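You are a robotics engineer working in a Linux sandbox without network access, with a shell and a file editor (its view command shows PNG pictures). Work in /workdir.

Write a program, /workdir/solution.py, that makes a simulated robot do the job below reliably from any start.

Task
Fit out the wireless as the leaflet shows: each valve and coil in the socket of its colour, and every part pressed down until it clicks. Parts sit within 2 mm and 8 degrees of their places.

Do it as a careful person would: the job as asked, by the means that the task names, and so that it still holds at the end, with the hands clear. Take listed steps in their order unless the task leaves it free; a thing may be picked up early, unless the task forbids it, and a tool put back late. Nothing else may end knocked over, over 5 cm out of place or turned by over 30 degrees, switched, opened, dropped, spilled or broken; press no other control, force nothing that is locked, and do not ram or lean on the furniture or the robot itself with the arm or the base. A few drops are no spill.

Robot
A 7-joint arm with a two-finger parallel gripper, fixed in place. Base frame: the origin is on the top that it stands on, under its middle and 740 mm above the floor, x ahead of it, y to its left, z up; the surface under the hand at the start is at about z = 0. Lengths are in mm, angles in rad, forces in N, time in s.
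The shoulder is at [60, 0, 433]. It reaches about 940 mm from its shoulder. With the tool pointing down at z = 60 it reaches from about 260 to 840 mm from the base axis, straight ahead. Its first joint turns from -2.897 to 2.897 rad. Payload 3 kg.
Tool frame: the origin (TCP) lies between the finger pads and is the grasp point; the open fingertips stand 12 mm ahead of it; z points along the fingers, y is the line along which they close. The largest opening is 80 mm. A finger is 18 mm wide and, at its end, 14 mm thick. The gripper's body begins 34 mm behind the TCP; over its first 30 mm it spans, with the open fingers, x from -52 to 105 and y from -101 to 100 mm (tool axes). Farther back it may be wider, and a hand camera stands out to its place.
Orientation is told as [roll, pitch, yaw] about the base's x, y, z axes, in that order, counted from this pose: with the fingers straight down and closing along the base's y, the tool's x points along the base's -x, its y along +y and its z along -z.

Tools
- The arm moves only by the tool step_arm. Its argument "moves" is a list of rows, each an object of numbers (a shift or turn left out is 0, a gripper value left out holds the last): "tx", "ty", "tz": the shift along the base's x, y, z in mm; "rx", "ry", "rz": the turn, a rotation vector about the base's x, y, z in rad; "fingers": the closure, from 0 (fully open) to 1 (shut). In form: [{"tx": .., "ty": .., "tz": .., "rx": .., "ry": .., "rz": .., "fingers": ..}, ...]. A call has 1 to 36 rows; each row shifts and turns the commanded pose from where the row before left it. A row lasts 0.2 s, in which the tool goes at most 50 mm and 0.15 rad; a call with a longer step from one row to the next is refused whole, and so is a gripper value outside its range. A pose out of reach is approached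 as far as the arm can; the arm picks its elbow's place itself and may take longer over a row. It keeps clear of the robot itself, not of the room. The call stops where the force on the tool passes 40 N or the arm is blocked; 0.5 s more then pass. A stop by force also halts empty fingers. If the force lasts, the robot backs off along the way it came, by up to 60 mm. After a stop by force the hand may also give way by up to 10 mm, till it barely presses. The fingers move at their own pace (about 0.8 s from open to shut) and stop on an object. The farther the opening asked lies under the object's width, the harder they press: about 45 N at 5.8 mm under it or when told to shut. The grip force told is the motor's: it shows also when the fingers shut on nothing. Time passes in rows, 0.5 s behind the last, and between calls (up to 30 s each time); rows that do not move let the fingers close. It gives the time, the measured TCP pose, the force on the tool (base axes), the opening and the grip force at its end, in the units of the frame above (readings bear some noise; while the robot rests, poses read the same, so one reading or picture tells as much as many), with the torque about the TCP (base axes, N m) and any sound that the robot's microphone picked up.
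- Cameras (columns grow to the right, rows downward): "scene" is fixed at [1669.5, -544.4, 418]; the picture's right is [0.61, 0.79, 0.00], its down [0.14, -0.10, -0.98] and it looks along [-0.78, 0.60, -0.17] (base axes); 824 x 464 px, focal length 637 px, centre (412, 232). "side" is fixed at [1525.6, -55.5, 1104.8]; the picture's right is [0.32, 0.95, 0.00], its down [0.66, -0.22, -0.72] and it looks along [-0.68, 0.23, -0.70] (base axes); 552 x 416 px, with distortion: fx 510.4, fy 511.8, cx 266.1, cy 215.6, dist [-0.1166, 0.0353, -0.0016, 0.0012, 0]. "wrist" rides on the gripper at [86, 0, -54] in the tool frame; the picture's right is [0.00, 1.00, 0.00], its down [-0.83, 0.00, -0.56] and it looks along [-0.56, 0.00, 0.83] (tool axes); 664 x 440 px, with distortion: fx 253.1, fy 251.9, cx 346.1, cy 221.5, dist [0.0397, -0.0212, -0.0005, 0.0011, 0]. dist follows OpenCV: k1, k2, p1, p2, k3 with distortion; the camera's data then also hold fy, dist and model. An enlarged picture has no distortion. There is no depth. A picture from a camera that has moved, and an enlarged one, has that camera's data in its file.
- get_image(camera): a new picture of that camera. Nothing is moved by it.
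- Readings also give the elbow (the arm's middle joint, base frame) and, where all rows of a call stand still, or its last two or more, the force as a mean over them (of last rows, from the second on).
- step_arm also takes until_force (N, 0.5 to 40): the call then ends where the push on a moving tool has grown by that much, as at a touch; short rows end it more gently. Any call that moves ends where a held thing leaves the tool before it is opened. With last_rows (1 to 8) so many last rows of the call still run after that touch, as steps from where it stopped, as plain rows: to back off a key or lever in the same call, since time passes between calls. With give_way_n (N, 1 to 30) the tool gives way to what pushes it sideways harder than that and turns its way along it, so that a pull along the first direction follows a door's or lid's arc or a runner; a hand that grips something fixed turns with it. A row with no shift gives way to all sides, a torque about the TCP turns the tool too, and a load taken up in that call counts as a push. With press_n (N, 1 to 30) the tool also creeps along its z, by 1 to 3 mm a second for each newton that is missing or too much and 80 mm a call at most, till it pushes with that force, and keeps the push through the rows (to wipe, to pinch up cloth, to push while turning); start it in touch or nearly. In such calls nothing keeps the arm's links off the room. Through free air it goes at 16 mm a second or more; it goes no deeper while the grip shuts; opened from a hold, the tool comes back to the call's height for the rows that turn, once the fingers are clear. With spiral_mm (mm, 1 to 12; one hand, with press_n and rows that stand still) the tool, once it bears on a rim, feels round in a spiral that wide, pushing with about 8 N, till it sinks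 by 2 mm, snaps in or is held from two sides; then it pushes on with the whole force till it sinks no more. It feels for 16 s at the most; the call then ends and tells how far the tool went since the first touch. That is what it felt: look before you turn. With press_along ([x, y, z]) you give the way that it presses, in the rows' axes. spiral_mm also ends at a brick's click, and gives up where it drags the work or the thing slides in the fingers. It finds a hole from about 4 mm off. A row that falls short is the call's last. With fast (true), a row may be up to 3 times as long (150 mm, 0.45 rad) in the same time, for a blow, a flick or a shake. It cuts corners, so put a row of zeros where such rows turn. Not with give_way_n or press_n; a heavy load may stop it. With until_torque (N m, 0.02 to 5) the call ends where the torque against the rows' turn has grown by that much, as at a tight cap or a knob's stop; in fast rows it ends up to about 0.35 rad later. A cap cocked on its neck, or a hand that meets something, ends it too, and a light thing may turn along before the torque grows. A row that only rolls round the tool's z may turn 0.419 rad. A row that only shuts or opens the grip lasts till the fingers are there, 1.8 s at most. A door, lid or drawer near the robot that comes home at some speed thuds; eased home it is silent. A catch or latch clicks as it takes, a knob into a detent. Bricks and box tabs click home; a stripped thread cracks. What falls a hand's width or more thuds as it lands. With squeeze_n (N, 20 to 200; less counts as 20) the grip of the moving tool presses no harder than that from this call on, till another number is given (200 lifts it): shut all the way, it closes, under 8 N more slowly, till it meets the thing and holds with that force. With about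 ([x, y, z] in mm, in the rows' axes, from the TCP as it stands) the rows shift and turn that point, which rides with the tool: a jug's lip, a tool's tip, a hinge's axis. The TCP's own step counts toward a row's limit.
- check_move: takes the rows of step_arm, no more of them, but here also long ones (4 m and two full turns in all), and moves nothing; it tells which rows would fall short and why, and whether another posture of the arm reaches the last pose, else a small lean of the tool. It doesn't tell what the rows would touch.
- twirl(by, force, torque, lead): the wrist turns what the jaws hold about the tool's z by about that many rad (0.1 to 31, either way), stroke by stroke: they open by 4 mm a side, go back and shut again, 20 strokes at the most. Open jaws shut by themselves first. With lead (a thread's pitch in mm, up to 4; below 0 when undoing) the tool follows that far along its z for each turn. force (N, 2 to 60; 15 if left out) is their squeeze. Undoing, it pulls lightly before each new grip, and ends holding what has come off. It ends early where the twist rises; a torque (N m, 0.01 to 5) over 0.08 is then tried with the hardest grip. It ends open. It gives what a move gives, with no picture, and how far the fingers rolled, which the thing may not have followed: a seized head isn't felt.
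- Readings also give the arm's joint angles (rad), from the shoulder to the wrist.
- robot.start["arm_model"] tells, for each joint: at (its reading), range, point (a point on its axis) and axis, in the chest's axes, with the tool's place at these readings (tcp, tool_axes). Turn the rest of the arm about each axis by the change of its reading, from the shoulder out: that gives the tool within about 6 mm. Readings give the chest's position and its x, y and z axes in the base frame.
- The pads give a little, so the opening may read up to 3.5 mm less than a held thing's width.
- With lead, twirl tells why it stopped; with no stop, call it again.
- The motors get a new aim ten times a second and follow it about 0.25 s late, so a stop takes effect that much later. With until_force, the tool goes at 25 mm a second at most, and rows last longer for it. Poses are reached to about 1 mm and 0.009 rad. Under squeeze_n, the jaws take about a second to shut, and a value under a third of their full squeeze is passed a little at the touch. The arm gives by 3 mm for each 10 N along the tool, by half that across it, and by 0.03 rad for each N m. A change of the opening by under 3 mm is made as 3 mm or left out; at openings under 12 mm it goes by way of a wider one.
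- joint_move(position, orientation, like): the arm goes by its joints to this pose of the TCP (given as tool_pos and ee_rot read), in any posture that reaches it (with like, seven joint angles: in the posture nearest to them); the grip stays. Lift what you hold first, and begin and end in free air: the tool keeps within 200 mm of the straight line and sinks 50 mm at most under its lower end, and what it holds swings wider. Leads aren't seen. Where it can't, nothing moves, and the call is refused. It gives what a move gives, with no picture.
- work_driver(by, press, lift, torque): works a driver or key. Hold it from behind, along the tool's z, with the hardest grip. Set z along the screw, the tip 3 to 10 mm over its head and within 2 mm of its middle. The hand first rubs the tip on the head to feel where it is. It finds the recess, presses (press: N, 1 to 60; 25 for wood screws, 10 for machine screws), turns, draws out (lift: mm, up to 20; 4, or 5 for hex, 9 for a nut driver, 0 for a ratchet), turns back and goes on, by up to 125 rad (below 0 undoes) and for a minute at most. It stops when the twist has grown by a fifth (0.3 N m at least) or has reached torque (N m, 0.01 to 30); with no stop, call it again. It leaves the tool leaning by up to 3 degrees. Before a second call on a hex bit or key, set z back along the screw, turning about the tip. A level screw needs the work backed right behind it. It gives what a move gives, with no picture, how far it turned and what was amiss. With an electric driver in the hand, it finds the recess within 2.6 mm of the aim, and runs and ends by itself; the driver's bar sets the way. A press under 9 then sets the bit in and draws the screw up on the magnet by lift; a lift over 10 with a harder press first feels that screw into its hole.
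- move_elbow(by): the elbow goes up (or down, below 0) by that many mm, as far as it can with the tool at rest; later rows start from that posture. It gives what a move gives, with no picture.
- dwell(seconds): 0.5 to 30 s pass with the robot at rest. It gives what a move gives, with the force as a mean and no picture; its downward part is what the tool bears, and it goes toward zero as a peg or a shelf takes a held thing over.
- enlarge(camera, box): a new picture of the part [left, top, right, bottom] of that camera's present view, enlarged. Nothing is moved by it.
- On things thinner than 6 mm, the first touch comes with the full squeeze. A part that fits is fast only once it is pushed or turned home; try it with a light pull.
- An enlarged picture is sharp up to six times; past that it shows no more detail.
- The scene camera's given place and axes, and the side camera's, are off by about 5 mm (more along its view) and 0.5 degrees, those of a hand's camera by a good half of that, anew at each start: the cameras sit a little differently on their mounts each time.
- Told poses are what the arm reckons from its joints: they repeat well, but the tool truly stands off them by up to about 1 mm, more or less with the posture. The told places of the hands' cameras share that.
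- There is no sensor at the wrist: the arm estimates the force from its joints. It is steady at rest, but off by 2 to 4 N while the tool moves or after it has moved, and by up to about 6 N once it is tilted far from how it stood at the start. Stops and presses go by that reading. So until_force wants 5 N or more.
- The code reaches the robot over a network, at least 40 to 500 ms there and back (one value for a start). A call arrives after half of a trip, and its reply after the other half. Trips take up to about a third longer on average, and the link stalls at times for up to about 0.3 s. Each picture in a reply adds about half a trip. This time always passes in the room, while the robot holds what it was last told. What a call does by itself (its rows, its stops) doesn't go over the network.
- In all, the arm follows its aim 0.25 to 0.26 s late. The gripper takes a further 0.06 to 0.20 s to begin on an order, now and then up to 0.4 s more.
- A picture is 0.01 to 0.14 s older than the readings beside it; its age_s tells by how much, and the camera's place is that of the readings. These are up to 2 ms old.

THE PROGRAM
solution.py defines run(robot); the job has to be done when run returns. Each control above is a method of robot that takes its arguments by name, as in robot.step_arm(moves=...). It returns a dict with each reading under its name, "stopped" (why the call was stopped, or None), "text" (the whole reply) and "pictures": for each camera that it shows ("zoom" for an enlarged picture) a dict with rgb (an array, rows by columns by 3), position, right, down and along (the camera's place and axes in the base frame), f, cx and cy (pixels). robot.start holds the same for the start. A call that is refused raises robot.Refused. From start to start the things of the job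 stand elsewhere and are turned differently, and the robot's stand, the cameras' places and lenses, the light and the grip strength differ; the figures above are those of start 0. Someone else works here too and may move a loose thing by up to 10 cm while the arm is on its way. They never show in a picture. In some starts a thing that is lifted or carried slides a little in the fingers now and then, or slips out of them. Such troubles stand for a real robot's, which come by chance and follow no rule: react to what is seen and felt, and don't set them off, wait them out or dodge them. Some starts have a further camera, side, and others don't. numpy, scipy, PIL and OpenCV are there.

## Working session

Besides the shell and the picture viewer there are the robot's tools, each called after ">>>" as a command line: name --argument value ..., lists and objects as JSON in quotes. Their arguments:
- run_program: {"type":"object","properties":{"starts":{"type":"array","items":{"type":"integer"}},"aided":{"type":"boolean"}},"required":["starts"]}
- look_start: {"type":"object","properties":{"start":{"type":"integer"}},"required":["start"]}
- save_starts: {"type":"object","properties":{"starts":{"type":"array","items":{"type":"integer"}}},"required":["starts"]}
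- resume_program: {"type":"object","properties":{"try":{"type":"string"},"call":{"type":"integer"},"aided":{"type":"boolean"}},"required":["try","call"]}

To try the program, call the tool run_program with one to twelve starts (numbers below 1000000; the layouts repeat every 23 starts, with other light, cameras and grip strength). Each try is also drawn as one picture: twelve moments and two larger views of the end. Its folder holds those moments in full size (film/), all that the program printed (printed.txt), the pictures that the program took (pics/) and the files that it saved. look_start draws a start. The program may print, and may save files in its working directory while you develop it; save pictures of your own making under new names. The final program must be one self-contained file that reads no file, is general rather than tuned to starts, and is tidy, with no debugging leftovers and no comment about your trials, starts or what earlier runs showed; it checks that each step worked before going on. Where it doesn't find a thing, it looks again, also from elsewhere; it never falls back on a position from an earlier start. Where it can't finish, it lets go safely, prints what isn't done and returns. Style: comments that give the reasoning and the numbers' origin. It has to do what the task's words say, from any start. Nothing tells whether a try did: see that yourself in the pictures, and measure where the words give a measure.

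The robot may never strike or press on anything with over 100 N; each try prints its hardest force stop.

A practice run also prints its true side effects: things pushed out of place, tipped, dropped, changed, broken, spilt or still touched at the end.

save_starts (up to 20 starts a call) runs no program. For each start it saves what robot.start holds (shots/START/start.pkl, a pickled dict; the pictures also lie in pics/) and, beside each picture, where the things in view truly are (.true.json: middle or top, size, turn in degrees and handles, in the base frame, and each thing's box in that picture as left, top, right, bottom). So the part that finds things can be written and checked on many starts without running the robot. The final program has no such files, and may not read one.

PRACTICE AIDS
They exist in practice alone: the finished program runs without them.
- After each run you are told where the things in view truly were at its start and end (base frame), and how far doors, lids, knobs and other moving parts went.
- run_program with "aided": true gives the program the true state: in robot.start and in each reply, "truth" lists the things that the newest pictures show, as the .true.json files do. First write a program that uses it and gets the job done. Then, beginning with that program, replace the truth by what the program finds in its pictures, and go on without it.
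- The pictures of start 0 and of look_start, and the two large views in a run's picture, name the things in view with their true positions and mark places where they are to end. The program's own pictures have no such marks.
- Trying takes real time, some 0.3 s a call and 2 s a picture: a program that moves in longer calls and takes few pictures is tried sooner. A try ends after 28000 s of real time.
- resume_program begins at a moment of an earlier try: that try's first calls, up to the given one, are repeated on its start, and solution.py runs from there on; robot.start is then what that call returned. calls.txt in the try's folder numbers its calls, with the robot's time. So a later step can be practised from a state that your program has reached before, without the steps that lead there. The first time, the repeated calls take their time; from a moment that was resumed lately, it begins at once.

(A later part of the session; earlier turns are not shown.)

```bash
cd /workdir; cat src/d_motion.py src/e_camera.py src/f_fit.py
```

```text
# --------------------------------------------------------------------------
# Moving
# --------------------------------------------------------------------------

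class Setback(Exception):
    """A step didn't work; the job goes on from a fresh look."""


class Dropped(Setback):
    """The part has left the fingers."""


FULL_OPENING = 80.0
ARM_MARGIN = 12.0


def reach(world, tools, near=None, margin=ARM_MARGIN):
    """For each tool pose, the cost of the handiest free posture (infinite if there is none), and that posture."""
    costs, best = np.full(len(tools), np.inf), np.zeros((len(tools), 7))
    q, which = postures(tools, 0.12)
    cost = awkwardness(q) + (0 if near is None else 0.25 * np.linalg.norm(q - near, axis=1))
    order = np.lexsort((cost, which))
    order = order[cost[order] < 8]
    rank = np.arange(len(order)) - np.searchsorted(which[order], which[order])
    for k in (0, 2, 5, 9, 14):
        trial = order[(rank == k) & (cost[order] < costs[which[order]] - 0.3)]
        if len(trial):
            total = cost[trial] + clumsiness(q[trial]) + np.where(world.arm_gap(q[trial]) > margin, 0, np.inf)
            better = total < costs[which[trial]]
            costs[which[trial[better]]], best[which[trial[better]]] = total[better], q[trial[better]]
    return costs, best


class Arm:
    """The robot's calls, with the commanded pose and what the hand holds kept track of."""

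    def __init__(self, robot):
        self.robot = robot
        self.sounds = []
        self.held = None          # the name of the part in the fingers
        self.in_hand = None       # its pose in the tool frame
        self.grip_width = None
        self.note(robot.start)
        self.aim = self.tool

    def note(self, reply):
        self.reply = reply
        self.tool = pose(Rotation.from_euler('xyz', reply['ee_rot']).as_matrix() @ FINGERS_DOWN, reply['tool_pos'])
        self.q = np.array(reply['joint angles'], float)
        self.force = np.array(reply['wrist_force'], float)
        self.opening = reply['gripper_width']
        if reply.get('heard'):
            self.sounds.append(str(reply['heard']))

    def check_hold(self):
        """The fingers are told to shut, so they close further as soon as the part has gone."""
        if self.held and self.opening < min(0.6 * self.grip_width, self.grip_width - 3):
            name, self.held = self.held, None
            raise Dropped(f'the {name} left the fingers')

    def line(self, T, step=30.0, **options):
        """Go straight to T at step mm a row; tell whether the call was stopped on the way."""
        shift, twist = difference(self.aim, T)
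        count = int(max(1, np.ceil(np.linalg.norm(shift) / step), np.ceil(np.linalg.norm(twist) / 0.1)))
        count = min(count, 36)
        row = dict(zip(('tx', 'ty', 'tz', 'rx', 'ry', 'rz'), (np.r_[shift, twist] / count).tolist()))
        start = self.aim
        self.note(self.robot.step_arm(moves=[row] * count, **options))
        stopped = bool(self.reply['stopped'])
        self.aim = T
        if stopped:
            # A touch leaves the commanded pose on the line, as far along as the tool got.
            part = (self.tool[:3, 3] - start[:3, 3]) @ shift / max(shift @ shift, 1e-9)
            self.aim = pose(Rotation.from_rotvec(np.clip(part, 0, 1) * twist).as_matrix() @ start[:3, :3],
                            start[:3, 3] + part * shift)
        if np.linalg.norm(self.aim[:3, 3] - self.tool[:3, 3]) > 4 and np.linalg.norm(self.force) < 6:
            self.aim, stopped = self.tool, True      # the rows fell short
        self.check_hold()
        return stopped

    def fingers(self, opening, **options):
        self.note(self.robot.step_arm(moves=[{'fingers': float(np.clip(1 - opening / FULL_OPENING, 0, 1))}], **options))

    def moving_points(self, body=HAND_COARSE):
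        """The hand with what it holds, in the tool frame."""
        load = [carry(self.in_hand, SHAPES[self.held].hull)] if self.held else []
        return np.concatenate([body, finger_points(self.opening)[::3]] + load)

    def route(self, world, goal):
        """Postures that lead to the goal clear of everything, or None.

        The joints go evenly from here to there, corrected so that the tool keeps to a low arch:
        what it carries stays over the table and has not far to fall.
        """
        points = self.moving_points()
        load = carry(self.in_hand, SHAPES[self.held].hull[::8]) if self.held else NO_PINS

        def gaps(q):
            return np.minimum(world.gap(links(q)[-1], points), world.arm_gap(q, load))

        def arch(a, b, lift):
            t = np.linspace(0, 1, int(np.abs(b - a).max() / 0.7) + 2 + (lift > 0) * 2)[:, None]
            q = a + t * (b - a)
            ends = links(np.stack([a, b]))[-1][:, :3, 3]
            want = ends[0] + t * (ends[1] - ends[0]) + lift * np.sqrt(np.sin(np.pi * t).clip(0)) * UP
            # Go round the robot's own column rather than past it.
            out = want[:, :2] - SHOULDER[:2]
            least = min(380, np.linalg.norm(ends[:, :2] - SHOULDER[:2], axis=1).min())
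            want[:, :2] = SHOULDER[:2] + unit(out) * np.maximum(np.linalg.norm(out, axis=1, keepdims=True), least)
            for _ in range(15):
                J = jacobian(q)[:, :3] * np.sqrt(np.clip(np.minimum(q - JOINT_LOW, JOINT_HIGH - q), 0, 0.5))[:, None]
                error = (want - links(q)[-1][:, :3, 3]) / 1000
                move = (np.swapaxes(J, 1, 2) @ np.linalg.solve(J @ np.swapaxes(J, 1, 2) + 2e-3 * np.eye(3),
                                                               error[..., None]))[..., 0]
                move *= np.sqrt(np.clip(np.minimum(q - JOINT_LOW, JOINT_HIGH - q), 0, 0.5))
                q[1:-1] = np.clip(q + move.clip(-0.15, 0.15), JOINT_LOW + 0.1, JOINT_HIGH - 0.1)[1:-1]
            return q

        def clear(path):
            fine = np.concatenate([np.linspace(a, b, int(np.abs(b - a).max() / 0.05) + 3)[:-1]
                                   for a, b in zip(path, path[1:])] + [path[-1:]])
            gap = gaps(fine)
            # The ends may be nearer to things than the 20 mm that is kept on the way.
            return (gap > min(20, gap[0] - 1, gap[-1] - 1)).all() and np.abs(np.diff(path, axis=0)).max() < 1.1

        for lift in (0, 50, 110, 180, 260):
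            path = arch(self.q, goal, lift)
            if clear(path):
                return path
        draw = np.random.default_rng(0)
        for _ in range(60):
            via = np.clip((self.q + goal) / 2 + draw.normal(0, 0.6, 7), JOINT_LOW + 0.2, JOINT_HIGH - 0.2)
            if gaps(via[None])[0] > 30:
                path = np.concatenate([arch(self.q, via, 40), arch(via, goal, 40)[1:]])
                if clear(path):
                    return path
        return None

    def travel(self, world, goal):
        """Go through free air to the posture goal."""
        path = self.route(world, goal)
        if path is None:
            raise Setback('no free way for the arm')
        for q in path[1:]:
            T = links(q)[-1]
            try:
                self.note(self.robot.joint_move(
                    position=T[:3, 3].tolist(), like=q.tolist(),
                    orientation=Rotation.from_matrix(T[:3, :3] @ FINGERS_DOWN).as_euler('xyz').tolist()))
            except self.robot.Refused as refusal:
                raise Setback(f'a move was refused ({refusal})') from None
            arrived = np.linalg.norm(T[:3, 3] - self.tool[:3, 3]) < 5
            self.aim = T if arrived else self.tool
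            self.check_hold()
            if not arrived:
                raise Setback(f'a move was stopped ({self.reply["stopped"]})')

# --------------------------------------------------------------------------
# The wrist camera
# --------------------------------------------------------------------------

def camera_pose(picture):
    axes = np.stack([picture['right'], picture['down'], picture['along']], 1)
    return pose(Rotation.from_matrix(axes).as_matrix(), picture['position'])


def sample(image, uv):
    """The image's values at the pixel positions uv (..., 2)."""
    flat = uv.reshape(-1, 2).astype(np.float32)
    flat = np.concatenate([flat, np.zeros((1024 - len(flat) % 1024, 2), np.float32)]).reshape(-1, 1024, 2)
    values = cv2.remap(image, flat, None, cv2.INTER_LINEAR, borderMode=cv2.BORDER_CONSTANT)
    return values.reshape((-1,) + image.shape[2:])[:uv.size // 2].reshape(uv.shape[:-1] + image.shape[2:])


class View:
    """An enlarged picture (these have no distortion) with the camera's and the tool's pose."""

    def __init__(self, picture, told_mount, correction, opening):
        self.rgb = np.asarray(picture['rgb'], np.float32)
        self.f, self.centre = picture['f'], np.array([picture['cx'], picture['cy']])
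        self.told = camera_pose(picture)
        self.camera = self.told @ correction
        self.tool = self.told @ inv(told_mount)
        self.opening = opening

    @property
    def eye(self):
        return self.camera[:3, 3]

    def open_view(self):
        """1 in the pixels that the fingers leave free, with 2 mm to spare."""
        mask = np.ones(self.rgb.shape[:2], np.float32)
        for finger in np.split(finger_points(self.opening), 2):
            for low, high in ((-6, 12), (-22, -6), (-34, -22)):
                piece = finger[(finger[:, 2] >= low) & (finger[:, 2] <= high)]
                piece = (piece[:, None] + grid(*[(-2, 2)] * 3)).reshape(-1, 3)
                cv2.fillConvexPoly(mask, cv2.convexHull(self.project(carry(self.tool, piece)).astype(np.int32)), 0)
        return mask

    def clear(self, points):
        """Which points lie in the picture and not behind the fingers."""
        return (sample(self.open_view, self.project(points)) > 0.99) & ((points - self.eye) @ self.camera[:3, 2] > 20)

    def project(self, points, camera=None):
        camera = self.camera if camera is None else camera
        local = (points - camera[:3, 3]) @ camera[:3, :3]
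        return local[..., :2] / np.maximum(local[..., 2:], 1) * self.f + self.centre

    def rays(self, uv):
        return unit(np.concatenate([(uv - self.centre) / self.f, np.ones(uv.shape[:-1] + (1,))], -1)
                    @ self.camera[:3, :3].T)

    def on_level(self, uv, z):
        rays = self.rays(uv)
        return self.eye + rays * (z - self.eye[2]) / np.minimum(rays[..., 2:], -1e-3)

    def inside(self, uv, border=0):
        return ((uv >= border) & (uv <= np.array(self.rgb.shape[1::-1]) - 1 - border)).all(-1)


class Camera:
    """Aims the wrist camera and takes its pictures."""

    def __init__(self, arm):
        self.arm = arm
        self.lens = arm.robot.start['pictures']['wrist']
        self.told_mount = inv(arm.tool) @ camera_pose(self.lens)
        self.correction = np.eye(4)

    @property
    def mount(self):
        return self.told_mount @ self.correction

    def shoot(self, points=None):
        """A picture that is enlarged as far as it still shows the points; without points, the whole view."""
        size = np.array(self.lens['rgb'].shape[1::-1], float)
        middle, half = size / 2, size / 2 - 4
        if points is not None:
            local = carry(inv(self.arm.tool @ self.mount), points)
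            uv = local[:, :2] / np.maximum(local[:, 2:], 1) * self.lens['f'] + [self.lens['cx'], self.lens['cy']]
            half = half * np.clip((np.ptp(uv, axis=0) / size).max(), 1 / 6, 1)
            middle = np.clip((uv.min(0) + uv.max(0)) / 2, half + 2, size - half - 2)
        reply = self.arm.robot.enlarge(camera='wrist', box=np.r_[middle - half, middle + half].tolist())
        if reply.get('heard'):
            self.arm.sounds.append(str(reply['heard']))
        return View(reply['pictures']['zoom'], self.told_mount, self.correction, self.arm.opening)

    def aim(self, world, target, directions, distances, costs=0.0, side=None):
        """Bring the camera to face the target from one of the directions; the cheapest is preferred.

        With side given, the picture's long side is laid along it.
        """
        which, distance, roll = grid(range(len(directions)), distances, np.arange(0, 360, 15) * DEG).T
        back = unit(np.asarray(directions, float))[which.astype(int)]
        eyes = pose(frame_along(-back) @ turn(2, roll), target + back * distance[:, None])
        tools = eyes @ inv(self.mount)
        cost = np.broadcast_to(costs, len(directions))[which.astype(int)] + np.abs(distance - distances[0]) / 100
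        if side is not None:
            cost = cost + 4 * (1 - np.abs(eyes[:, :3, 0] @ side))
        free = world.gap(tools, self.arm.moving_points()) > 30
        effort, q = reach(world, tools[free], self.arm.q, margin=25)
        effort += cost[free]
        if not np.isfinite(effort).any():
            raise Setback('no place to look from')
        self.arm.travel(world, q[effort.argmin()])


def from_above(azimuth, lean):
    """Unit vectors that lean by so much from the vertical, toward these azimuths."""
    azimuth, lean = np.broadcast_arrays(azimuth, lean)
    return np.stack([np.cos(azimuth) * np.sin(lean), np.sin(azimuth) * np.sin(lean), np.cos(lean)], -1)


def spot_case(view):
    """The case's rough pose from a wide view, or None: four coloured sockets in their pattern on a dark panel."""
    log = np.log(cv2.GaussianBlur(view.rgb, (0, 0), 1) + 8)
    r, g, b = np.moveaxis(log, -1, 0)
    # Thresholds in log ratios, about halfway between each socket's colour and grey (or bare wood, for gold).
    masks = {'red': r - np.maximum(g, b) > 0.45, 'green': g - np.maximum(r, b) > 0.15,
             'blue': b - np.maximum(r, g) > 0.12, 'gold': (g - b > 0.4) & (r - g < 0.5)}
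    _, _, stats, centres = cv2.connectedComponentsWithStats((masks['blue'] | masks['green']).astype(np.uint8))
    seeds = view.on_level(centres[1:][stats[1:, 4] > 60], SOCKET_TOP) * [1, 1, 0]
    seeds = seeds[np.linalg.norm(seeds, axis=1) < 1100]
    if not len(seeds):
        return None
    panel = grid(spaced(-125, 125, 12), (-68, 0, 68), [PANEL_TOP])
    discs = {colour: np.concatenate([ring(k, SOCKET_TOP, 10) for k in (13, 17)]) + [x, y, 0]
             for x, y, _, colour in SOCKETS.values() if colour in masks}

    def scores(T):
        seen = [sample(masks[c].astype(np.float32), view.project(carry(T, p))).mean(-1) for c, p in discs.items()]
        light = np.mean([sample(log.max(-1), view.project(carry(T, p))).mean(-1) for p in discs.values()], 0)
        dark = (sample(log.max(-1), view.project(carry(T, panel))) < light[:, None] - 0.4).mean(-1)
        return np.mean(seen + [dark], 0)

    index, yaw = grid(range(len(seeds)), np.arange(0, 360, 3) * DEG).T
    T = np.concatenate([pose(turn(2, yaw), seeds[index.astype(int)]) @ pose(p=(-SOCKETS[n][0], -SOCKETS[n][1], 0))
                        for n in ('blue coil', 'green coil')])
    x = grid(*[spaced(-8, 8, 2)] * 2, [0], [0], [0], spaced(-4, 4, 1) * DEG)
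    T = T[scores(T).argmax()] @ small_motion(x)
    score = scores(T)
    return T[score.argmax()] if score.max() > 0.8 else None


def socket_pixel(view, case, name):
    """Where the middle of a free socket's top is in the picture, from its holes; None if it doesn't show."""
    x, y, radius, _ = SOCKETS[name]
    cell, reach = 0.25, 24
    span = spaced(-radius - 3 - reach, radius + 3 + reach, cell)
    uv = view.project(carry(case, grid(span + x, span + y, [SOCKET_TOP]))).reshape(len(span), len(span), 2)
    flat = np.log(sample(view.rgb.max(-1), uv) + 15)
    skip = int(reach / cell)
    xy = grid(span[skip:-skip], span[skip:-skip]).reshape(len(span) - 2 * skip, -1, 2)
    holes = np.clip((np.linalg.norm(xy[:, :, None] - SHAPES[name].pins[:, :2], axis=-1).min(-1) - 2.15) / 0.7 + 0.5, 0, 1)
    disc = np.linalg.norm(xy, axis=-1) < radius
    rough = cv2.matchTemplate(flat, (holes * disc).astype(np.float32), cv2.TM_CCOEFF_NORMED)
    inner = int((radius + 3 - 12.5) / cell)
    exact = cv2.matchTemplate(flat[inner:-inner, inner:-inner], holes[inner:-inner, inner:-inner].astype(np.float32),
                              cv2.TM_CCOEFF_NORMED)
    # The disc tells the place to a few mm, since its side shows too; the holes then tell it exactly.
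    near = np.linalg.norm(np.indices(rough.shape).T - np.unravel_index(rough.argmax(), rough.shape), axis=-1).T
    i, j = np.unravel_index(np.where(near < 5 / cell, exact, -1)[1:-1, 1:-1].argmax(), np.subtract(exact.shape, 2))
    patch = exact[i:i + 3, j:j + 3]
    if patch[1, 1] < 0.7 or patch[1, 1] < patch.max():
        return None
    fine = [(v[0] - v[2]) / (2 * (v[0] - 2 * v[1] + v[2])) for v in (patch[:, 1], patch[1])]
    return view.project(carry(case, np.r_[(np.array([i, j]) + 1 + fine) * cell - reach + [x, y], SOCKET_TOP]))


def fit_case(views, case, correction=None):
    """The case's pose from its free sockets, and the camera's mounting error unless that is given.

    Also returns how many sockets were used.
    """
    seen = [(k, np.array(SEATS[name], float), socket_pixel(view, case, name))
            for k, view in enumerate(views) for name in SOCKETS]
    seen = [s for s in seen if s[2] is not None]

    def unpack(x):
        return (case @ pose(turn(2, x[3]), x[:3]), small_motion(x[4:10]) if correction is None else correction)

    def misfit(x):
        T, fix = unpack(x)
        slips = x[10:].reshape(-1, 3)
        pixels = [views[k].project(carry(T, p) + slips[k], views[k].told @ fix) - uv for k, p, uv in seen]
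        # Spreads: 0.2 px for a socket, 0.3 mm for the arm's reckoning in each posture, 1 mm for the table's
        # height, and the 3 mm and 0.3 degrees by which the hand's camera is said to be off.
        return np.r_[np.ravel(pixels) / 0.2, x[10:] / 0.3, x[2], x[[0, 1, 3]] / 100, x[4:7] / 3, x[7:10] / (0.3 * DEG)]

    x = least_squares(misfit, np.zeros(10 + 3 * len(views)), loss='soft_l1', f_scale=2, x_scale='jac').x
    good = (np.abs(misfit(x)[:2 * len(seen)]).reshape(-1, 2).max(1) < 6).sum() if seen else 0
    return unpack(x) + (good,)



# --------------------------------------------------------------------------
# Fitting a shape's edges to pictures
# --------------------------------------------------------------------------

def outline(shape, eye, step):
    """Points on the edges that show from the eye, their tangents, and which lie on pins; all in the shape's frame."""
    points, tangents, on_pin = [], [], []

    def line(a, b, pin=False, step=step):
        count = int(np.linalg.norm(b - a) / step + 0.5)
        points.append(a + (np.arange(count)[:, None] + 0.5) / max(count, 1) * (b - a))
        tangents.append(np.tile(unit(b - a), (count, 1)))
        on_pin.append(np.full(count, pin))

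    def turned(profile, foot, pin=False):
        z, r = np.array([p[:2] for p in profile], float).T
        normal = unit(np.stack([np.diff(z), -np.diff(r)], 1))
        e = eye - foot
        # A stretch faces the eye where the cosine of the azimuth from the eye's is over limit / slope.
        limit, slope = normal[:, 0] * r[:-1] + normal[:, 1] * (z[:-1] - e[2]), normal[:, 0] * np.hypot(e[0], e[1])
        for k in np.flatnonzero(np.abs(limit) < np.abs(slope)):
            for a in np.arctan2(e[1], e[0]) + np.array([1, -1]) * np.arccos(limit[k] / slope[k]):
                ends = [foot + [r[j] * np.cos(a), r[j] * np.sin(a), z[j]] for j in (k, k + 1)]
                line(*ends, pin, step / (1 + pin))
        for k in range(1, len(z) - 1):
            rim = ring(r[k], z[k], int(2 * np.pi * r[k] / step) + 4)
            front = (unit(rim[:, :2]) @ unit(e[:2]))[:, None] * slope[k - 1:k + 1] > limit[k - 1:k + 1]
            marked = profile[k - 1][2] != profile[k][2] or (normal[k - 1] @ normal[k] < 0.5 and not pin)
            shown = rim[front.any(1) if marked else front[:, 0] != front[:, 1]]
            points.append(shown + foot)
            tangents.append(unit(np.cross(UP, shown)))
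            on_pin.append(np.full(len(shown), pin))

    turned(shape.profile, np.zeros(3))
    for foot in shape.pins:
        turned(PIN_PROFILE, foot, True)
    for box in np.array(shape.bars, float):
        front = np.stack([eye < box[0], eye > box[1]])
        for k, i, j in itertools.product(range(3), (0, 1), (0, 1)):
            if front[i, k - 1] or front[j, k - 2]:
                ends = box.copy()
                ends[:, k - 1], ends[:, k - 2] = box[i, k - 1], box[j, k - 2]
                line(*ends)
    points, tangents, on_pin = map(np.concatenate, (points, tangents, on_pin))
    sight = points[:, None] + unit(eye - points)[:, None] * np.r_[0.8, 1.5:30:1.5, 30:110:4][:, None]
    free = shape.distance(sight, wires=False).min(1) > -0.3
    return points[free], tangents[free], on_pin[free]


def edges_near(view, points, tangents, window):
    """The picture's edges up to window mm across a model's edge.

    Returns their offsets (mm) and strengths (0 to 1), one row for each point, and the direction in
    space along which the offsets count.
    """
    uv = view.project(points)
    along = unit(view.project(points + 0.3 * tangents) - uv)
    across = along[:, ::-1] * [1, -1]
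    local = carry(inv(view.camera), points)
    scale = view.f / local[:, 2]
    blur = max(0.8, window * np.median(scale) / 10)
    reach = int(window * np.median(scale) + 3 * blur) + 1
    offsets = np.arange(-reach, reach + 1.0)
    lines = uv[:, None] + offsets[:, None] * across[:, None]
    strip = sum(sample(view.rgb, lines + k * max(1, 0.3 * np.median(scale)) * along[:, None]) for k in range(-2, 3)) / 5
    # Contrast is taken against the local brightness, so that edges in shadow count as well.
    slope = np.linalg.norm(ndimage.gaussian_filter1d(strip, blur, axis=1, order=1), axis=2) * blur
    light = ndimage.gaussian_filter1d(strip.max(2), 3 * blur, axis=1) + 20
    before, here, after = slope[:, :-2], slope[:, 1:-1], slope[:, 2:]
    peak = (here > before) & (here >= after) & view.inside(lines[:, 1:-1], 3 * blur)
    place = offsets[1:-1] + 0.5 * (before - after) / np.minimum(before - 2 * here + after, -1e-6) * peak
    contrast = (here / light[:, 1:-1]) ** 2
    direction = np.c_[across, -(across * local[:, :2]).sum(1) / local[:, 2]] @ view.camera[:3, :3].T
    return place / scale[:, None], peak * contrast / (contrast + 0.08 ** 2), direction


def visible_outline(shape, T, view, world, step):
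    """The outline without what the fingers, the picture's border or other things cut off."""
    points, tangents, on_pin = outline(shape, carry(inv(T), view.eye), step)
    placed = carry(T, points)
    shown = view.clear(placed)
    sight = placed[shown, None] + unit(view.eye - placed[shown])[:, None] * np.r_[2:30:3, 30:200:7][:, None]
    shown[shown] = world.distance(sight, floor=False, within=1.0).min(1) > -0.7
    return placed[shown], tangents[shown] @ T[:3, :3].T, on_pin[shown]


def fit_edges(shape, T, views, world, windows=(4, 2, 1), spread=(5, 5, 5, 0.2, 0.2, 0.2), pivot=None, pins=True):
    """The pose near T at which the shape's edges lie on the pictures' edges, and the share of them that do.

    spread is how far each shift and turn, in the shape's own axes about the pivot, is expected to be off.
    Each model point is drawn to all the edges near it, with a pull that narrows from round to round.
    """
    pivot = pose(p=shape.middle if pivot is None else pivot)
    first, share = T @ pivot, 0.0
    for window in windows:
        frame, rows = T @ pivot, []
        for view in views:
            points, tangents, on_pin = visible_outline(shape, T, view, world, 1.5)
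            keep = pins | ~on_pin
            if keep.sum() > 5:
                place, strength, direction = edges_near(view, points[keep], tangents[keep], window)
                direction = direction @ frame[:3, :3]
                rows.append((place, strength, np.c_[direction, np.cross(carry(inv(frame), points[keep]), direction)]))
        if not rows:
            break
        so_far = np.concatenate(difference(np.eye(4), inv(first) @ frame))
        x = np.zeros(6)
        for width in np.geomspace(window / 2, window / 6, 12):
            # Neighbouring points err together, so that only about every fourth one counts.
            A, b, support = np.diag(np.power(spread, -2.0)), -so_far / np.square(spread), []
            for place, strength, J in rows:
                pull = strength * np.exp(-0.5 * ((place - (J @ x)[:, None]) / width) ** 2)
                total = pull.sum(1) + 0.25
                A = A + (J.T * (pull.sum(1) / total)) @ J / (4 * width ** 2)
                b = b + J.T @ ((pull * place).sum(1) / total) / (4 * width ** 2)
                support.append(pull.max(1))
            x = np.linalg.solve(A, b)
        T, share = frame @ small_motion(x) @ inv(pivot), np.concatenate(support).mean()
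    return T, share


def find_spin(shape, T, views, world):
    """The pose turned about its axis so that the pins fit, and by how much that fit stands out from the rest."""
    spins = np.arange(0, 360 / len(shape.pins), 3.0) * DEG
    scores = np.zeros(len(spins))
    for (k, spin), view in itertools.product(enumerate(spins), views):
        points, tangents, on_pin = visible_outline(shape.foot, T @ pose(turn(2, spin)), view, world, 1.5)
        if on_pin.any():
            place, strength, _ = edges_near(view, points[on_pin], tangents[on_pin], 1.5)
            scores[k] += ((strength * np.exp(-0.5 * (place / 0.4) ** 2)).max(1) - 0.35).sum()
    best = scores.argmax()
    apart = np.abs((np.arange(len(spins)) - best + len(spins) / 2) % len(spins) - len(spins) / 2) > 4
    return T @ pose(turn(2, spins[best])), scores[best] - max(scores[apart].max(), 0)
```

```bash
cd /workdir; cat src/g_find.py src/h_plan.py
```

```text
# --------------------------------------------------------------------------
# Finding the parts by their colours
# --------------------------------------------------------------------------

# Colours measured against the grey socket's, as log(red / green), log(blue / green) and log brightness: the
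# three means, the three spreads, and the correlation of the first two.  The backgrounds' spreads in
# brightness are doubled for shadows and patches of sun.
COLOURS = {
    'pine': (0.22, -0.38, 0.20, 0.035, 0.045, 0.30, -0.7),
    'board': (0.15, -0.28, -0.25, 0.030, 0.035, 0.40, -0.6),
    'beech': (0.31, -0.39, -0.05, 0.035, 0.050, 0.28, -0.6),
    'mahogany': (0.37, -0.21, -0.55, 0.090, 0.090, 0.40, 0.0),
    'dark': (0.08, -0.09, -0.96, 0.050, 0.060, 0.35, -0.6),
    'black': (0.05, -0.09, -0.85, 0.075, 0.110, 0.33, -0.8),
    'brown': (0.20, -0.14, -0.83, 0.060, 0.075, 0.25, -0.6),
    'cream': (0.07, -0.16, 0.00, 0.025, 0.030, 0.30, -0.7),
    'metal': (0.04, -0.06, 0.11, 0.035, 0.045, 0.30, -0.8),
    'grey': (0.01, -0.02, -0.06, 0.030, 0.030, 0.25, -0.7),
    'gold': (0.25, -0.78, 0.15, 0.040, 0.100, 0.30, -0.4),
    'red': (0.93, -0.14, 0.00, 0.140, 0.060, 0.30, -0.5),
    'green': (-0.54, -0.44, -0.28, 0.100, 0.060, 0.30, 0.6),
    'blue': (-0.28, 0.43, -0.03, 0.070, 0.055, 0.30, -0.8),
}
MATERIALS = list(COLOURS)


def grey_socket_colour(views, case):
    points = carry(case, ring(15, SOCKET_TOP, 30) + (SOCKETS['grey valve'][:2] + (0,)))
    return np.median(np.concatenate([sample(view.rgb, view.project(points))[view.clear(points)] for view in views]), 0)


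def likelihoods(rgb, white):
    """The log likelihood of each material at each pixel: long-tailed, and with a floor for odd colours."""
    log = np.log(rgb / white + 0.1).astype(np.float32)
    features = log[..., 0] - log[..., 1], log[..., 2] - log[..., 1], log.max(-1)
    layers = []
    for *numbers, rho in COLOURS.values():
        a, b, light = [(f - mean) / spread for f, mean, spread in zip(features, numbers[:3], numbers[3:])]
        square = (a * a - 2 * rho * a * b + b * b) / (1 - rho ** 2) + light * light
        layers.append(np.log((1 + square / 5) ** -4 / float(np.prod(numbers[3:]) * np.sqrt(1 - rho ** 2)) + 1))
    return np.stack(layers, -1)


def draw_world(view, world, uv):
    """What should show at the pixels uv (n, 2): its distance, and its material ('' where that isn't known)."""
    rays = view.rays(uv)
    depth, material = np.full(len(uv), 3000.0), np.full(len(uv), '', 'U8')

    def enter(t, hit, name):
        nearer = hit & (t > 0) & (t < depth)
        depth[nearer], material[nearer] = t[nearer], np.broadcast_to(name, len(uv))[nearer]

    def local(T):
        return carry(inv(T), view.eye), rays @ T[:3, :3] + 1e-12

    def box(T, corners, side, top=None):
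        eye, way = local(T)
        ends = (np.array(corners)[:, None] - eye) / way
        t = ends.min(0).max(1)
        point = eye + t[:, None] * way
        enter(t, t < ends.max(0).min(1), side if top is None else np.where(top(point), 'dark', side))

    def post(T, x, y, radius, top, name):
        eye, way = local(T @ pose(p=(x, y, 0)))
        a, b = (way[:, :2] ** 2).sum(1), way[:, :2] @ eye[:2]
        square = b * b - a * (eye[:2] @ eye[:2] - radius ** 2)
        near, far = [(sign * np.sqrt(square.clip(0)) - b) / a for sign in (-1, 1)]
        ends = (np.array([[0], [top]]) - eye[2]) / way[:, 2]
        t = np.maximum(near, ends.min(0))
        enter(t, (square > 0) & (t < np.minimum(far, ends.max(0))), name)

    box(world.board, TABLE_BOX, 'pine')
    box(world.board, BOARD_BOX, 'board')
    for corners in RACK_BOXES:
        box(world.board, corners, 'beech', lambda p: hole_distance(p) < 0)
    box(world.case, CASE_BOX, 'mahogany', lambda p: (np.abs(p[:, :2]) < np.subtract(CASE_BOX[1][:2], 5)).all(1))
    box(world.case, NAME_PLATE, '')
    box(np.eye(4), STAND_BOX, '')
    box(world.board, (LEAFLET_BOX[0], LEAFLET_BOX[1][:2] + (2,)), '')
    box(world.board @ pose(turn(0, -LEAFLET_LEAN), LEAFLET_BOX[0]), ((0, 0, 0), (420, 5, 330)), '')
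    for place in ROBOT_POSTS:
        post(np.eye(4), *place, '')
    for x, y, radius, colour in SOCKETS.values():
        post(world.case, x, y, radius, SOCKET_TOP, colour)
    return depth, material


def draw_part(view, name, T, uv):
    """The part's distance at the pixels uv, found by stepping along their rays; infinite where it doesn't show."""
    shape, depth = SHAPES[name], np.full(len(uv), np.inf)
    eye, way = carry(inv(T), view.eye), view.rays(uv) @ T[:3, :3]
    t = way @ (shape.middle - eye)
    near = np.flatnonzero(np.linalg.norm(eye + t[:, None] * way - shape.middle, axis=1) < shape.reach + 2)
    t = t[near] - shape.reach
    for _ in range(30):
        gap = shape.distance(eye + t[:, None] * way[near], wires=False) - 1
        t += gap
    depth[near[gap < 0.3]] = t[gap < 0.3]
    return depth


class Search:
    """Looks for parts in a set of views, by how much better than the bare scene they explain the colours."""

    def __init__(self, views, world, white):
        self.views, self.world, self.maps = views, world, []
        for view in views:
            small = cv2.blur(view.rgb, (3, 3))[::2, ::2]
            uv = grid(*map(range, small.shape[:2]))[:, ::-1] * 2
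            depth, material = draw_world(view, world, uv)
            material = material.reshape(small.shape[:2])
            like = likelihoods(small, white)
            # Some part not yet found may show anywhere, and next to a border between two materials either may.
            plain = like.max(-1) - 3
            for k, name in enumerate(MATERIALS):
                plain = np.maximum(plain, like[..., k] * ndimage.maximum_filter(material == name, 3))
            # A colour that is clipped in only some channels has a false hue.
            clipped = (small.max(-1) > 250) & (small.min(-1) < 220)
            known = ndimage.minimum_filter(material != '', 3) & (view.open_view[::2, ::2] > 0) & ~clipped
            known[[0, -1]] = known[:, [0, -1]] = False
            self.maps.append((uv, depth.reshape(known.shape), known, np.maximum(like - plain[..., None], -3)))
        self.covers = {}
        for name, T in world.parts.items():
            self.place(name, T)

    def place(self, name, T):
        self.world = self.world.with_part(name, T)
        self.covers[name] = [draw_part(view, name, T, uv).reshape(depth.shape)
                             for view, (uv, depth, _, _) in zip(self.views, self.maps)]

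    def evidence(self, name):
        """For each view: how far one can see, and the votes, leaving out what the other parts explain."""
        layers = []
        for k, (_, depth, known, votes) in enumerate(self.maps):
            others = np.min([c[k] for n, c in self.covers.items() if n != name] + [np.full(depth.shape, np.inf)], 0)
            layers.append((np.where(known & (others > depth), depth, 0), votes))
        return layers

    def votes(self, layers, points, colours):
        """For each view: the votes for these colours at the points (..., n, 3), and where they count."""
        for view, (depth, votes) in zip(self.views, layers):
            u, v = np.moveaxis(np.clip(view.project(points) / 2 + 0.5, 0, np.array(depth.shape[::-1]) - 1), -1, 0)
            u, v = u.astype(int), v.astype(int)
            back = view.eye - points
            distance = np.sqrt(np.einsum('...i,...i->...', back, back))
            yield votes[v, u, colours], distance < depth[v, u] + 5, back / distance[..., None]

    def score(self, layers, name, T, every=1):
        """The votes summed over the part's visible area at the poses T, and that area (cm2, all views together)."""
        shape = SHAPES[name]
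        colours = np.array([MATERIALS.index(c) for c in shape.colours[::every]])
        normals = shape.normals[::every] @ np.swapaxes(T[:, :3, :3], 1, 2)
        total = area = 0
        for vote, shown, back in self.votes(layers, carry(T, shape.points[::every]), colours):
            cosine = np.einsum('...i,...i->...', normals, back).clip(0)
            facing = cosine * shown * (0.16 * every)
            # Bare metal that mirrors the table has no colour of its own.
            mirrors = (colours == MATERIALS.index('metal')) & (2 * cosine * normals[..., 2] - back[..., 2] < 0.1)
            vote = np.where(mirrors, np.maximum(vote, 0), vote)
            total, area = total + (facing * vote).sum(1), area + facing.sum(1)
        return total, area

    def seeds(self, layers, name, region):
        """The few places of the region where the views agree best on the part's telling colour."""
        key = SHAPES[name].key
        patch = grid((-9, 0, 9), (-9, 0, 9), [0])
        total = sum((np.maximum(vote, -0.5) * shown).sum(1) for vote, shown, _ in
                    self.votes(layers, region[:, None] + patch, MATERIALS.index(key[0])))
        seeds = []
        for _ in range(6):
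            seeds.append(region[total.argmax()])
            total = np.where(np.linalg.norm(region - seeds[-1], axis=1) < 22, -np.inf, total)
        return np.array(seeds)

    def polish(self, layers, name, T):
        """Improve a pose by trying random ones round it, ever more narrowly; the part has to rest on something."""
        shape, draw = SHAPES[name], np.random.default_rng(0)
        middle, others = pose(p=shape.middle), self.world.without(name)
        spread = np.array([5, 5, 5, 0.2, 0.2, 0.4 * bool(shape.bars)])
        for _ in range(16):
            x = draw.normal(0, 1, (80, 6)) * spread * draw.uniform(0.2, 1.4, (80, 1))
            x[0] = 0
            tries = T @ middle @ small_motion(x) @ inv(middle)
            total, area = self.score(layers, name, tries, 2)
            gap = np.abs(others.gap(tries, shape.hull[::3], within=25.0) - 0.5)
            total = total - 0.03 * area.max() * np.maximum(gap - 2, 0)
            best = total.argmax()
            T, spread = tries[best], 0.88 * spread
        return T, total[best]

    def find(self, name, region, guess=None):
        """The part's best pose with its telling colour in the region, the mean vote for it, and the area seen."""
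        shape, layers = SHAPES[name], self.evidence(name)
        axes = [frame_along(from_above(np.arange(0, 360, step) * DEG, lean * DEG))
                for lean, step in ((0, 360), (25, 45), (50, 24), (72, 18), (90, 15), (108, 18), (135, 45), (180, 360))]
        spins = turn(2, np.arange(0, 180, 30 if shape.bars else 180) * DEG)
        turns = pose((np.concatenate(axes)[:, None] @ spins).reshape(-1, 3, 3)) @ pose(p=(0, 0, -shape.key[1]))
        tries = (pose(p=self.seeds(layers, name, region))[:, None] @ turns).reshape(-1, 4, 4)
        holes = carry(self.world.board, np.c_[RACK_HOLES, [RACK_TOP] * len(RACK_HOLES)])
        holes = holes[np.linalg.norm(holes[:, None] - region, axis=-1).min(1) < 30]
        tries = np.concatenate([tries, pose(self.world.board[:3, :3] @ spins, holes[:, None]).reshape(-1, 4, 4)])
        total = self.score(layers, name, tries, 3)[0]
        starts = [] if guess is None else [guess]
        for _ in range(5):
            starts.append(tries[total.argmax()])
            alike = (tries[:, :3, 2] @ starts[-1][:3, 2] > 0.8) & (np.linalg.norm(tries[:, :3, 3] - starts[-1][:3, 3], axis=1) < 45)
            total = np.where(alike, -np.inf, total)
        T = max((self.polish(layers, name, start) for start in starts), key=lambda found: found[1])[0]
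        total, area = self.score(layers, name, T[None])
        return T, total[0] / max(area[0], 1), area[0]


# --------------------------------------------------------------------------
# Planning: how to hold a part, and where to set it down on the way
# --------------------------------------------------------------------------

TURNS = 36              # grips are tried every 10 degrees round a part's axis
PLAY = 6.0              # the open fingers leave at least this much room round the part, both sides together
LEAST_GAP = 1.5         # the errors of the camera and the arm together stay under this
APPROACH = 45.0
REGRIP = 6.0            # the cost of setting a part down and taking it again


def hand_gap(world, tools, opening):
    """How near the hand comes to anything at the tool poses; the body counts as 2 mm bigger than it is."""
    gap = world.gap(tools, finger_points(opening), within=15.0)
    for points in (HAND_COARSE, HAND_FINE[HAND_FINE[:, 2] > -103]):
        for free in np.array_split(np.flatnonzero(gap > LEAST_GAP), len(gap) // 1000 + 1):
            gap[free] = np.minimum(gap[free], world.gap(tools[free], points, within=15.0) - 2)
    return gap


def hand_costs(world, tools, openings, near=None):
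    """The cost of coming to each tool pose and leaving it, both along the fingers and straight up; and the posture."""
    gap = np.zeros(len(tools))
    for opening in np.unique(openings):
        some = np.flatnonzero(openings == opening)
        gap[some] = hand_gap(world, tools[some], opening)
        points = np.concatenate([finger_points(opening), HAND_COARSE[HAND_COARSE[:, 2] > -103]])
        for back, up in ((15, 0), (30, 0), (APPROACH, 0), (0, 15), (0, 35)):
            some = some[gap[some] > LEAST_GAP]
            away = shifted(tools[some], up * UP - back * tools[some, :3, 2])
            gap[some] = np.minimum(gap[some], world.gap(away, points, within=15.0))
    costs, q = np.full(len(tools), np.inf), np.zeros((len(tools), 7))
    free = gap > LEAST_GAP
    costs[free], q[free] = reach(world, tools[free], near)
    return costs + 8 * np.exp(-gap.clip(0) / 2.5), q


class Grips:
    """The ways to hold a part, as tool poses in its frame: one row for each kind, one column for each turn.

    A kind is a height on the part's axis, a tilt of the fingers from that axis (above 0 the camera
    goes toward the pins), and how far ahead of the TCP the axis passes between the pads.
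    """

    def __init__(self, name):
        shape = SHAPES[name]
        tilts = np.union1d(np.arange(-130, 131, 10), (25, 35, 45, 55))
        height, tilt, ahead = grid(shape.grips, tilts, (2, 5, 8)).T
        kinds = pose(turn(1, -tilt * DEG) @ FINGERS_DOWN, height[:, None] * UP) @ pose(p=-ahead[:, None] * UP)
        tools = pose(turn(2, np.arange(TURNS) * 2 * np.pi / TURNS)) @ kinds[:, None]
        width = np.array([shape.width(h) for h in height])
        fits = np.ones(tools.shape[:2], bool)
        for k, T in enumerate(tools if shape.bars else tools[:, :1]):
            fits[k] &= shape.distance(carry(T, finger_points(width[k] + 1)), wires=height[k] < CROSS).min(1) > -0.4
            if fits[k].any():
                fits[k] &= shape.distance(carry(T, HAND_FINE[HAND_FINE[:, 2] > -103])).min(1) > 3
                fits[k] &= shape.distance(carry(T @ pose(p=(0, 0, -15)), finger_points(width[k] + PLAY))).min(1) > 1
        if shape.bars:
            fits &= (height[:, None] < 20) | (np.arange(TURNS) % (TURNS // 4) == 0)     # the mast is square
        keep = fits.any(1)
        self.tools, self.width, self.tilt = tools[keep], width[keep], tilt[keep]
        # A grip is the safer the more of the pads bears and the nearer it is to the part's middle.
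        firm = np.interp(ahead, (2, 5, 8), (0, 0.4, 2.5)) + np.abs(height - shape.middle[2]) / 40
        self.cost = np.where(fits, firm[:, None], np.inf)[keep]
        self.seating = np.interp(tilt, *shape.seating, left=np.inf, right=np.inf)[keep] + 3 * (ahead[keep] > 7)

    def costs(self, world, T, wanted=True, near=None):
        """The cost of each wanted grip on the part at the pose T."""
        tools = T @ self.tools
        wanted = wanted & np.isfinite(self.cost) & (tools[..., 2, 2] < 0.05)
        costs = np.full(self.cost.shape, np.inf)
        openings = np.broadcast_to(self.width[:, None] + PLAY, costs.shape)
        costs[wanted] = hand_costs(world, tools[wanted], openings[wanted], near)[0]
        return costs


@functools.cache
def grips_of(name):
    return Grips(name)


def symmetric_turns(name):
    """The turns about its axis that leave a part fit for its socket."""
    count = len(SHAPES[name].pins) or TURNS
    return pose(turn(2, np.arange(count) * 2 * np.pi / count))


def seat_costs(world, name):
    """For each grip, the cost of seating the part with it, turned whichever way is best."""
    grips = grips_of(name)
    costs = grips.costs(world.without(name), world.seat(name), np.isfinite(grips.seating)[:, None])
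    costs += grips.seating[:, None]
    count = len(symmetric_turns(name))
    return np.tile(costs.reshape(len(costs), count, -1).min(1), count)


def free_spots(world, name):
    """A few places on the table in front of the rack that are clear and in easy reach."""
    spots = carry(world.board, grid(spaced(-400, 400, 25), spaced(-310, -235, 25), [0]))
    room = world.without(name).distance(spots + 45 * UP, floor=False, within=130.0)
    cost = (130 - room) / 15 + np.abs(np.linalg.norm(spots, axis=1) - 520) / 60
    cost[room < SHAPES[name].reach + 25] = np.inf
    chosen = []
    while len(chosen) < 3 and np.isfinite(cost.min()):
        chosen.append(spots[cost.argmin()])
        cost[np.linalg.norm(spots - chosen[-1], axis=1) < 120] = np.inf
    return chosen


def stands(world, name):
    """Where the part can be stood upright: pins go into a free hole of the rack, the others stand on the table."""
    if not len(SHAPES[name].pins):
        return [pose(p=spot) for spot in free_spots(world, name)]
    holes = [world.board @ pose(p=(x, y, RACK_TOP)) for x, y in RACK_HOLES]
    others = world.without(name)
    body = SHAPES[name].hull[SHAPES[name].hull[:, 2] > 6]
    holes = [T for T in holes if others.gap(T, body) > 5]
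    return sorted(holes, key=lambda T: abs(np.linalg.norm(T[:2, 3]) - 500))[:4]


def beds(world, name):
    """Poses in which the part lies on a free spot: a row for each spot and direction, a column for each roll."""
    shape = SHAPES[name]
    # The aerial lies flat, on its base and on its mast's tip, which is 12 mm thinner and 115 mm farther on.
    droop, rolls = (np.arctan2(12, 115), np.array([90, 270])) if shape.bars else (0, np.arange(0, 360, 10))
    lying = turn(2, np.arange(0, 360, 30) * DEG)[:, None] @ turn(1, np.pi / 2 + droop) @ turn(2, rolls * DEG)
    lying = pose(lying) @ pose(p=-shape.middle)
    lying = shifted(lying, -carry(lying, shape.hull)[..., 2].min(-1)[..., None] * UP)
    return [row for spot in free_spots(world, name)[:2] for row in shifted(lying, spot)]


def onward_costs(world, name, seat):
    """For each grip, what it will cost to get the part seated from there, given the seat's costs."""
    grips = grips_of(name)
    upright = np.full(seat.shape, np.inf)
    for T in stands(world, name)[:2]:
        every_third = np.arange(TURNS) % 3 == 0
        upright = np.minimum(upright, grips.costs(world.without(name), T, every_third).min(1, keepdims=True))
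    # Standing in the rack, a part is set down blind unless the camera has its pins in view.
    blind = 3.0 * ~np.isfinite(grips.seating)[:, None]
    return np.minimum(seat, np.minimum(upright + blind + REGRIP, 2.5 * REGRIP) + min(seat.min(), 10))


def any_spin(name, costs):
    """The costs to expect while it isn't known how the pins are turned."""
    hidden = len(SHAPES[name].pins) and not SHAPES[name].bars
    return np.broadcast_to(costs.mean(1, keepdims=True), costs.shape) if hidden else costs


def lifts_free(world, name):
    """Whether the part can go straight up without lifting another one."""
    others = world.without(name)
    return others.gap(shifted(world.parts[name], np.array([8, 16, 25, 40])[:, None] * UP), SHAPES[name].hull).min() > -2.5


def best_grip(world, name, onward=0.0):
    """The cheapest grip on a loose part as (cost, tool pose in the part's frame, width)."""
    grips = grips_of(name)
    T = world.parts[name]
    lean = np.arccos(np.clip(-(T @ grips.tools)[..., 2, 2], -1, 1))
    least, total = grips.cost + onward + 0.5 * lean, np.full(lean.shape, np.inf)
    # The likeliest grips are tried first, and the others only while they could still be better.
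    levels = np.sort(least[np.isfinite(least) & (lean < np.pi / 2)])[::500].tolist() + [np.inf]
    for low, high in zip(levels, levels[1:]):
        if low < total.min() - 1:
            total = np.minimum(total, least + grips.costs(world.without(name), T, (least >= low) & (least < high)))
    k = np.unravel_index(total.argmin(), total.shape)
    return total[k], grips.tools[k], grips.width[k[0]]


def can_take(world, name):
    return lifts_free(world, name) and np.isfinite(best_grip(world, name)[0])


def placing_costs(world, name, in_hand, width, places, near=None):
    """The cost of bringing the held part down to each of the places and letting go, and the postures."""
    tools = places @ inv(in_hand)
    costs, q = np.full(len(places), np.inf), np.zeros((len(places), 7))
    some = tools[:, 2, 2] < 0.1
    costs[some], q[some] = hand_costs(world, tools[some], np.full(some.sum(), width + PLAY), near)
    return costs, q


def best_parking(world, name, in_hand, width, onward, spin_known, shun):
    """Where to set the held part down so that the next grip is a good one, as (pose, posture), or None.

    The place has to be well away from the points in shun.
    """
    grips, options = grips_of(name), []
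    spins = pose(turn(2, np.arange(TURNS) * 2 * np.pi / TURNS))

    def allowed(T):
        return all(np.linalg.norm(T[:2, 3] - point[:2]) > 150 for point in shun)

    for T in filter(allowed, stands(world, name)):
        costs, q = placing_costs(world, name, in_hand, width, T @ spins)
        costs[world.gap(shifted(T @ spins, 15 * UP), SHAPES[name].hull) < 3] = np.inf
        if np.isfinite(costs).any():
            # The hand's room round a standing part doesn't depend on how that is turned: one table serves all spins.
            table = np.full(grips.cost.shape, np.inf)
            kinds = np.isfinite(grips.seating)
            table[kinds] = hand_costs(world, (T @ grips.tools[kinds]).reshape(-1, 4, 4),
                                      np.repeat(grips.width[kinds] + PLAY, TURNS))[0].reshape(-1, TURNS)
            ahead = grips.cost + (onward if spin_known else any_spin(name, onward))
            # The spin may change by a step while the part is let go and taken again.
            ahead = ahead if SHAPES[name].bars else ndimage.maximum_filter1d(ahead, 3, axis=1, mode='wrap')
            costs += [(np.roll(table, -k, 1) + ahead).min() for k in range(TURNS)]
            options.append((costs.min(), T @ spins[costs.argmin()], q[costs.argmin()]))
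    if min([option[0] for option in options] + [np.inf]) > REGRIP:
        for row in beds(world, name):
            costs, q = placing_costs(world, name, in_hand, width, row)
            k = costs.argmin()
            if np.isfinite(costs[k]) and allowed(row[k]):
                again = best_grip(world.with_part(name, row[k]), name, any_spin(name, onward))[0]
                options.append((costs[k] + min(again, 40), row[k], q[k]))
    options = [option for option in options if np.isfinite(option[0])]
    return min(options, key=lambda option: option[0])[1:] if options else None


def best_push(world, name, movable=()):
    """A straight push with shut fingers that slides the part to where it can be taken, or None.

    It is given as (tool pose at the start, posture, the stroke).  The parts named movable may be shoved along.
    """
    shape, T = SHAPES[name], world.parts[name]
    others, track = world.without(name), world.without(name, *movable)
    level = T[:3, 2] * [1, 1, 0]
    ways = [world.board[:3, 0], world.board[:3, 1]] + [unit(level)] * bool(np.linalg.norm(level) > 0.5)
    options = []
    for way in ways + [-way for way in ways]:
        lengths = spaced(10, 280, 10)
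        path = shifted(T, lengths[:, None] * way)
        on_table = box_distance(carry(inv(world.board) @ path, shape.middle) * [1, 1, 0], *np.multiply(TABLE_BOX, 0.8)) <= 0
        free = np.minimum.accumulate((track.gap(path, shape.hull, floor=False) > -3) & on_table)
        length = next((length for length, there in list(zip(lengths[free], path[free]))[1::2]
                       if can_take(track.with_part(name, there), name)), None)
        if length is None:
            continue
        length = min(length + 20, lengths[free][-1])
        ends = carry(T, np.outer([shape.bottom, shape.top], UP))
        rear = (ends @ way).argmin()
        target = (ends[rear] + ends.mean(0)) / 2 if abs(way @ level) > 0.5 else ends.mean(0)
        quarter, sideways, forward, height = grid(range(4), (-30, -15, 0, 15, 30), (-20, 0, 20), (4, 10)).T
        tools = pose(turn(2, np.arctan2(way[1], way[0])) @ turn(0, sideways * DEG) @ turn(1, forward * DEG)
                     @ turn(2, quarter * np.pi / 2) @ FINGERS_DOWN, target) @ pose(p=(0, 0, -6))
        lowest = carry(T, shape.hull)[:, 2].min() + height
        tools = shifted(tools, (lowest - carry(tools, finger_points(0))[..., 2].min(1))[:, None] * UP)
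        # Start as near behind the part as the hand can come down without touching it.
        behind = shifted(tools[:, None], -spaced(20, 110, 3)[:, None] * way)
        clear = shape.distance(carry(inv(T) @ behind, finger_points(0)[::2])).min(-1) > 5
        tools = behind[np.arange(len(tools)), clear.argmax(1)][clear.any(1)]
        gap = np.min([hand_gap(world, shifted(tools, up * UP), 0) for up in (0, 15, 35)], 0)
        for step in spaced(10, length + 6, 15):
            some = gap > LEAST_GAP
            gap[some] = np.minimum(gap[some], hand_gap(others, shifted(tools[some], step * way), 0))
        tools, gap = tools[gap > LEAST_GAP], gap[gap > LEAST_GAP]
        costs, q = reach(others, tools)
        some = np.isfinite(costs)
        if some.any():
            last = follow(q[some], shifted(tools[some], length * way))
            costs[some] += np.nan_to_num(awkwardness(last), nan=np.inf, posinf=np.inf)
            # A part rolls off when pushed from the side, and a valve swerves when pushed on its dome.
            costs += (8 * np.exp(-gap / 2.5) + 2 * (1 + tools[:, 2, 2]) + length / 60
                      + 4 * np.linalg.norm(np.cross(way, level)) + 1.5 * (rear and name.endswith('valve')))
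            k = costs.argmin()
            options.append((costs[k], tools[k], q[k], (length + 6) * way))
    options = [option for option in options if np.isfinite(option[0])]
    return min(options, key=lambda option: option[0])[1:] if options else None


def way_to_free(world, name, loose):
    """What to do about a part that can't be taken: (a part to take away, None) or (a part to push, the push)."""
    middles = {n: carry(world.parts[n], SHAPES[n].middle) for n in list(loose) + [name]}
    apart = {n: np.linalg.norm(middles[n] - middles[name]) for n in loose if n != name}
    near = sorted((n for n in apart if apart[n] < 220), key=apart.get)
    handy = [n for n in near if can_take(world, n)]
    for other in handy:
        if can_take(world.without(other), name):
            return other, None
    if handy and can_take(world.without(*handy), name):
        return handy[0], None
    push = best_push(world, name)
    if push:
        return name, push
    for other in handy:
        if best_push(world.without(other), name):
            return other, None
    for other in [name] + [n for n in near if n not in handy]:
        push = best_push(world, other, [n for n in loose if n != other])
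        if push:
            return other, push
    if handy:
        return handy[0], None
    raise Setback(f'no way to take the {name}')
```

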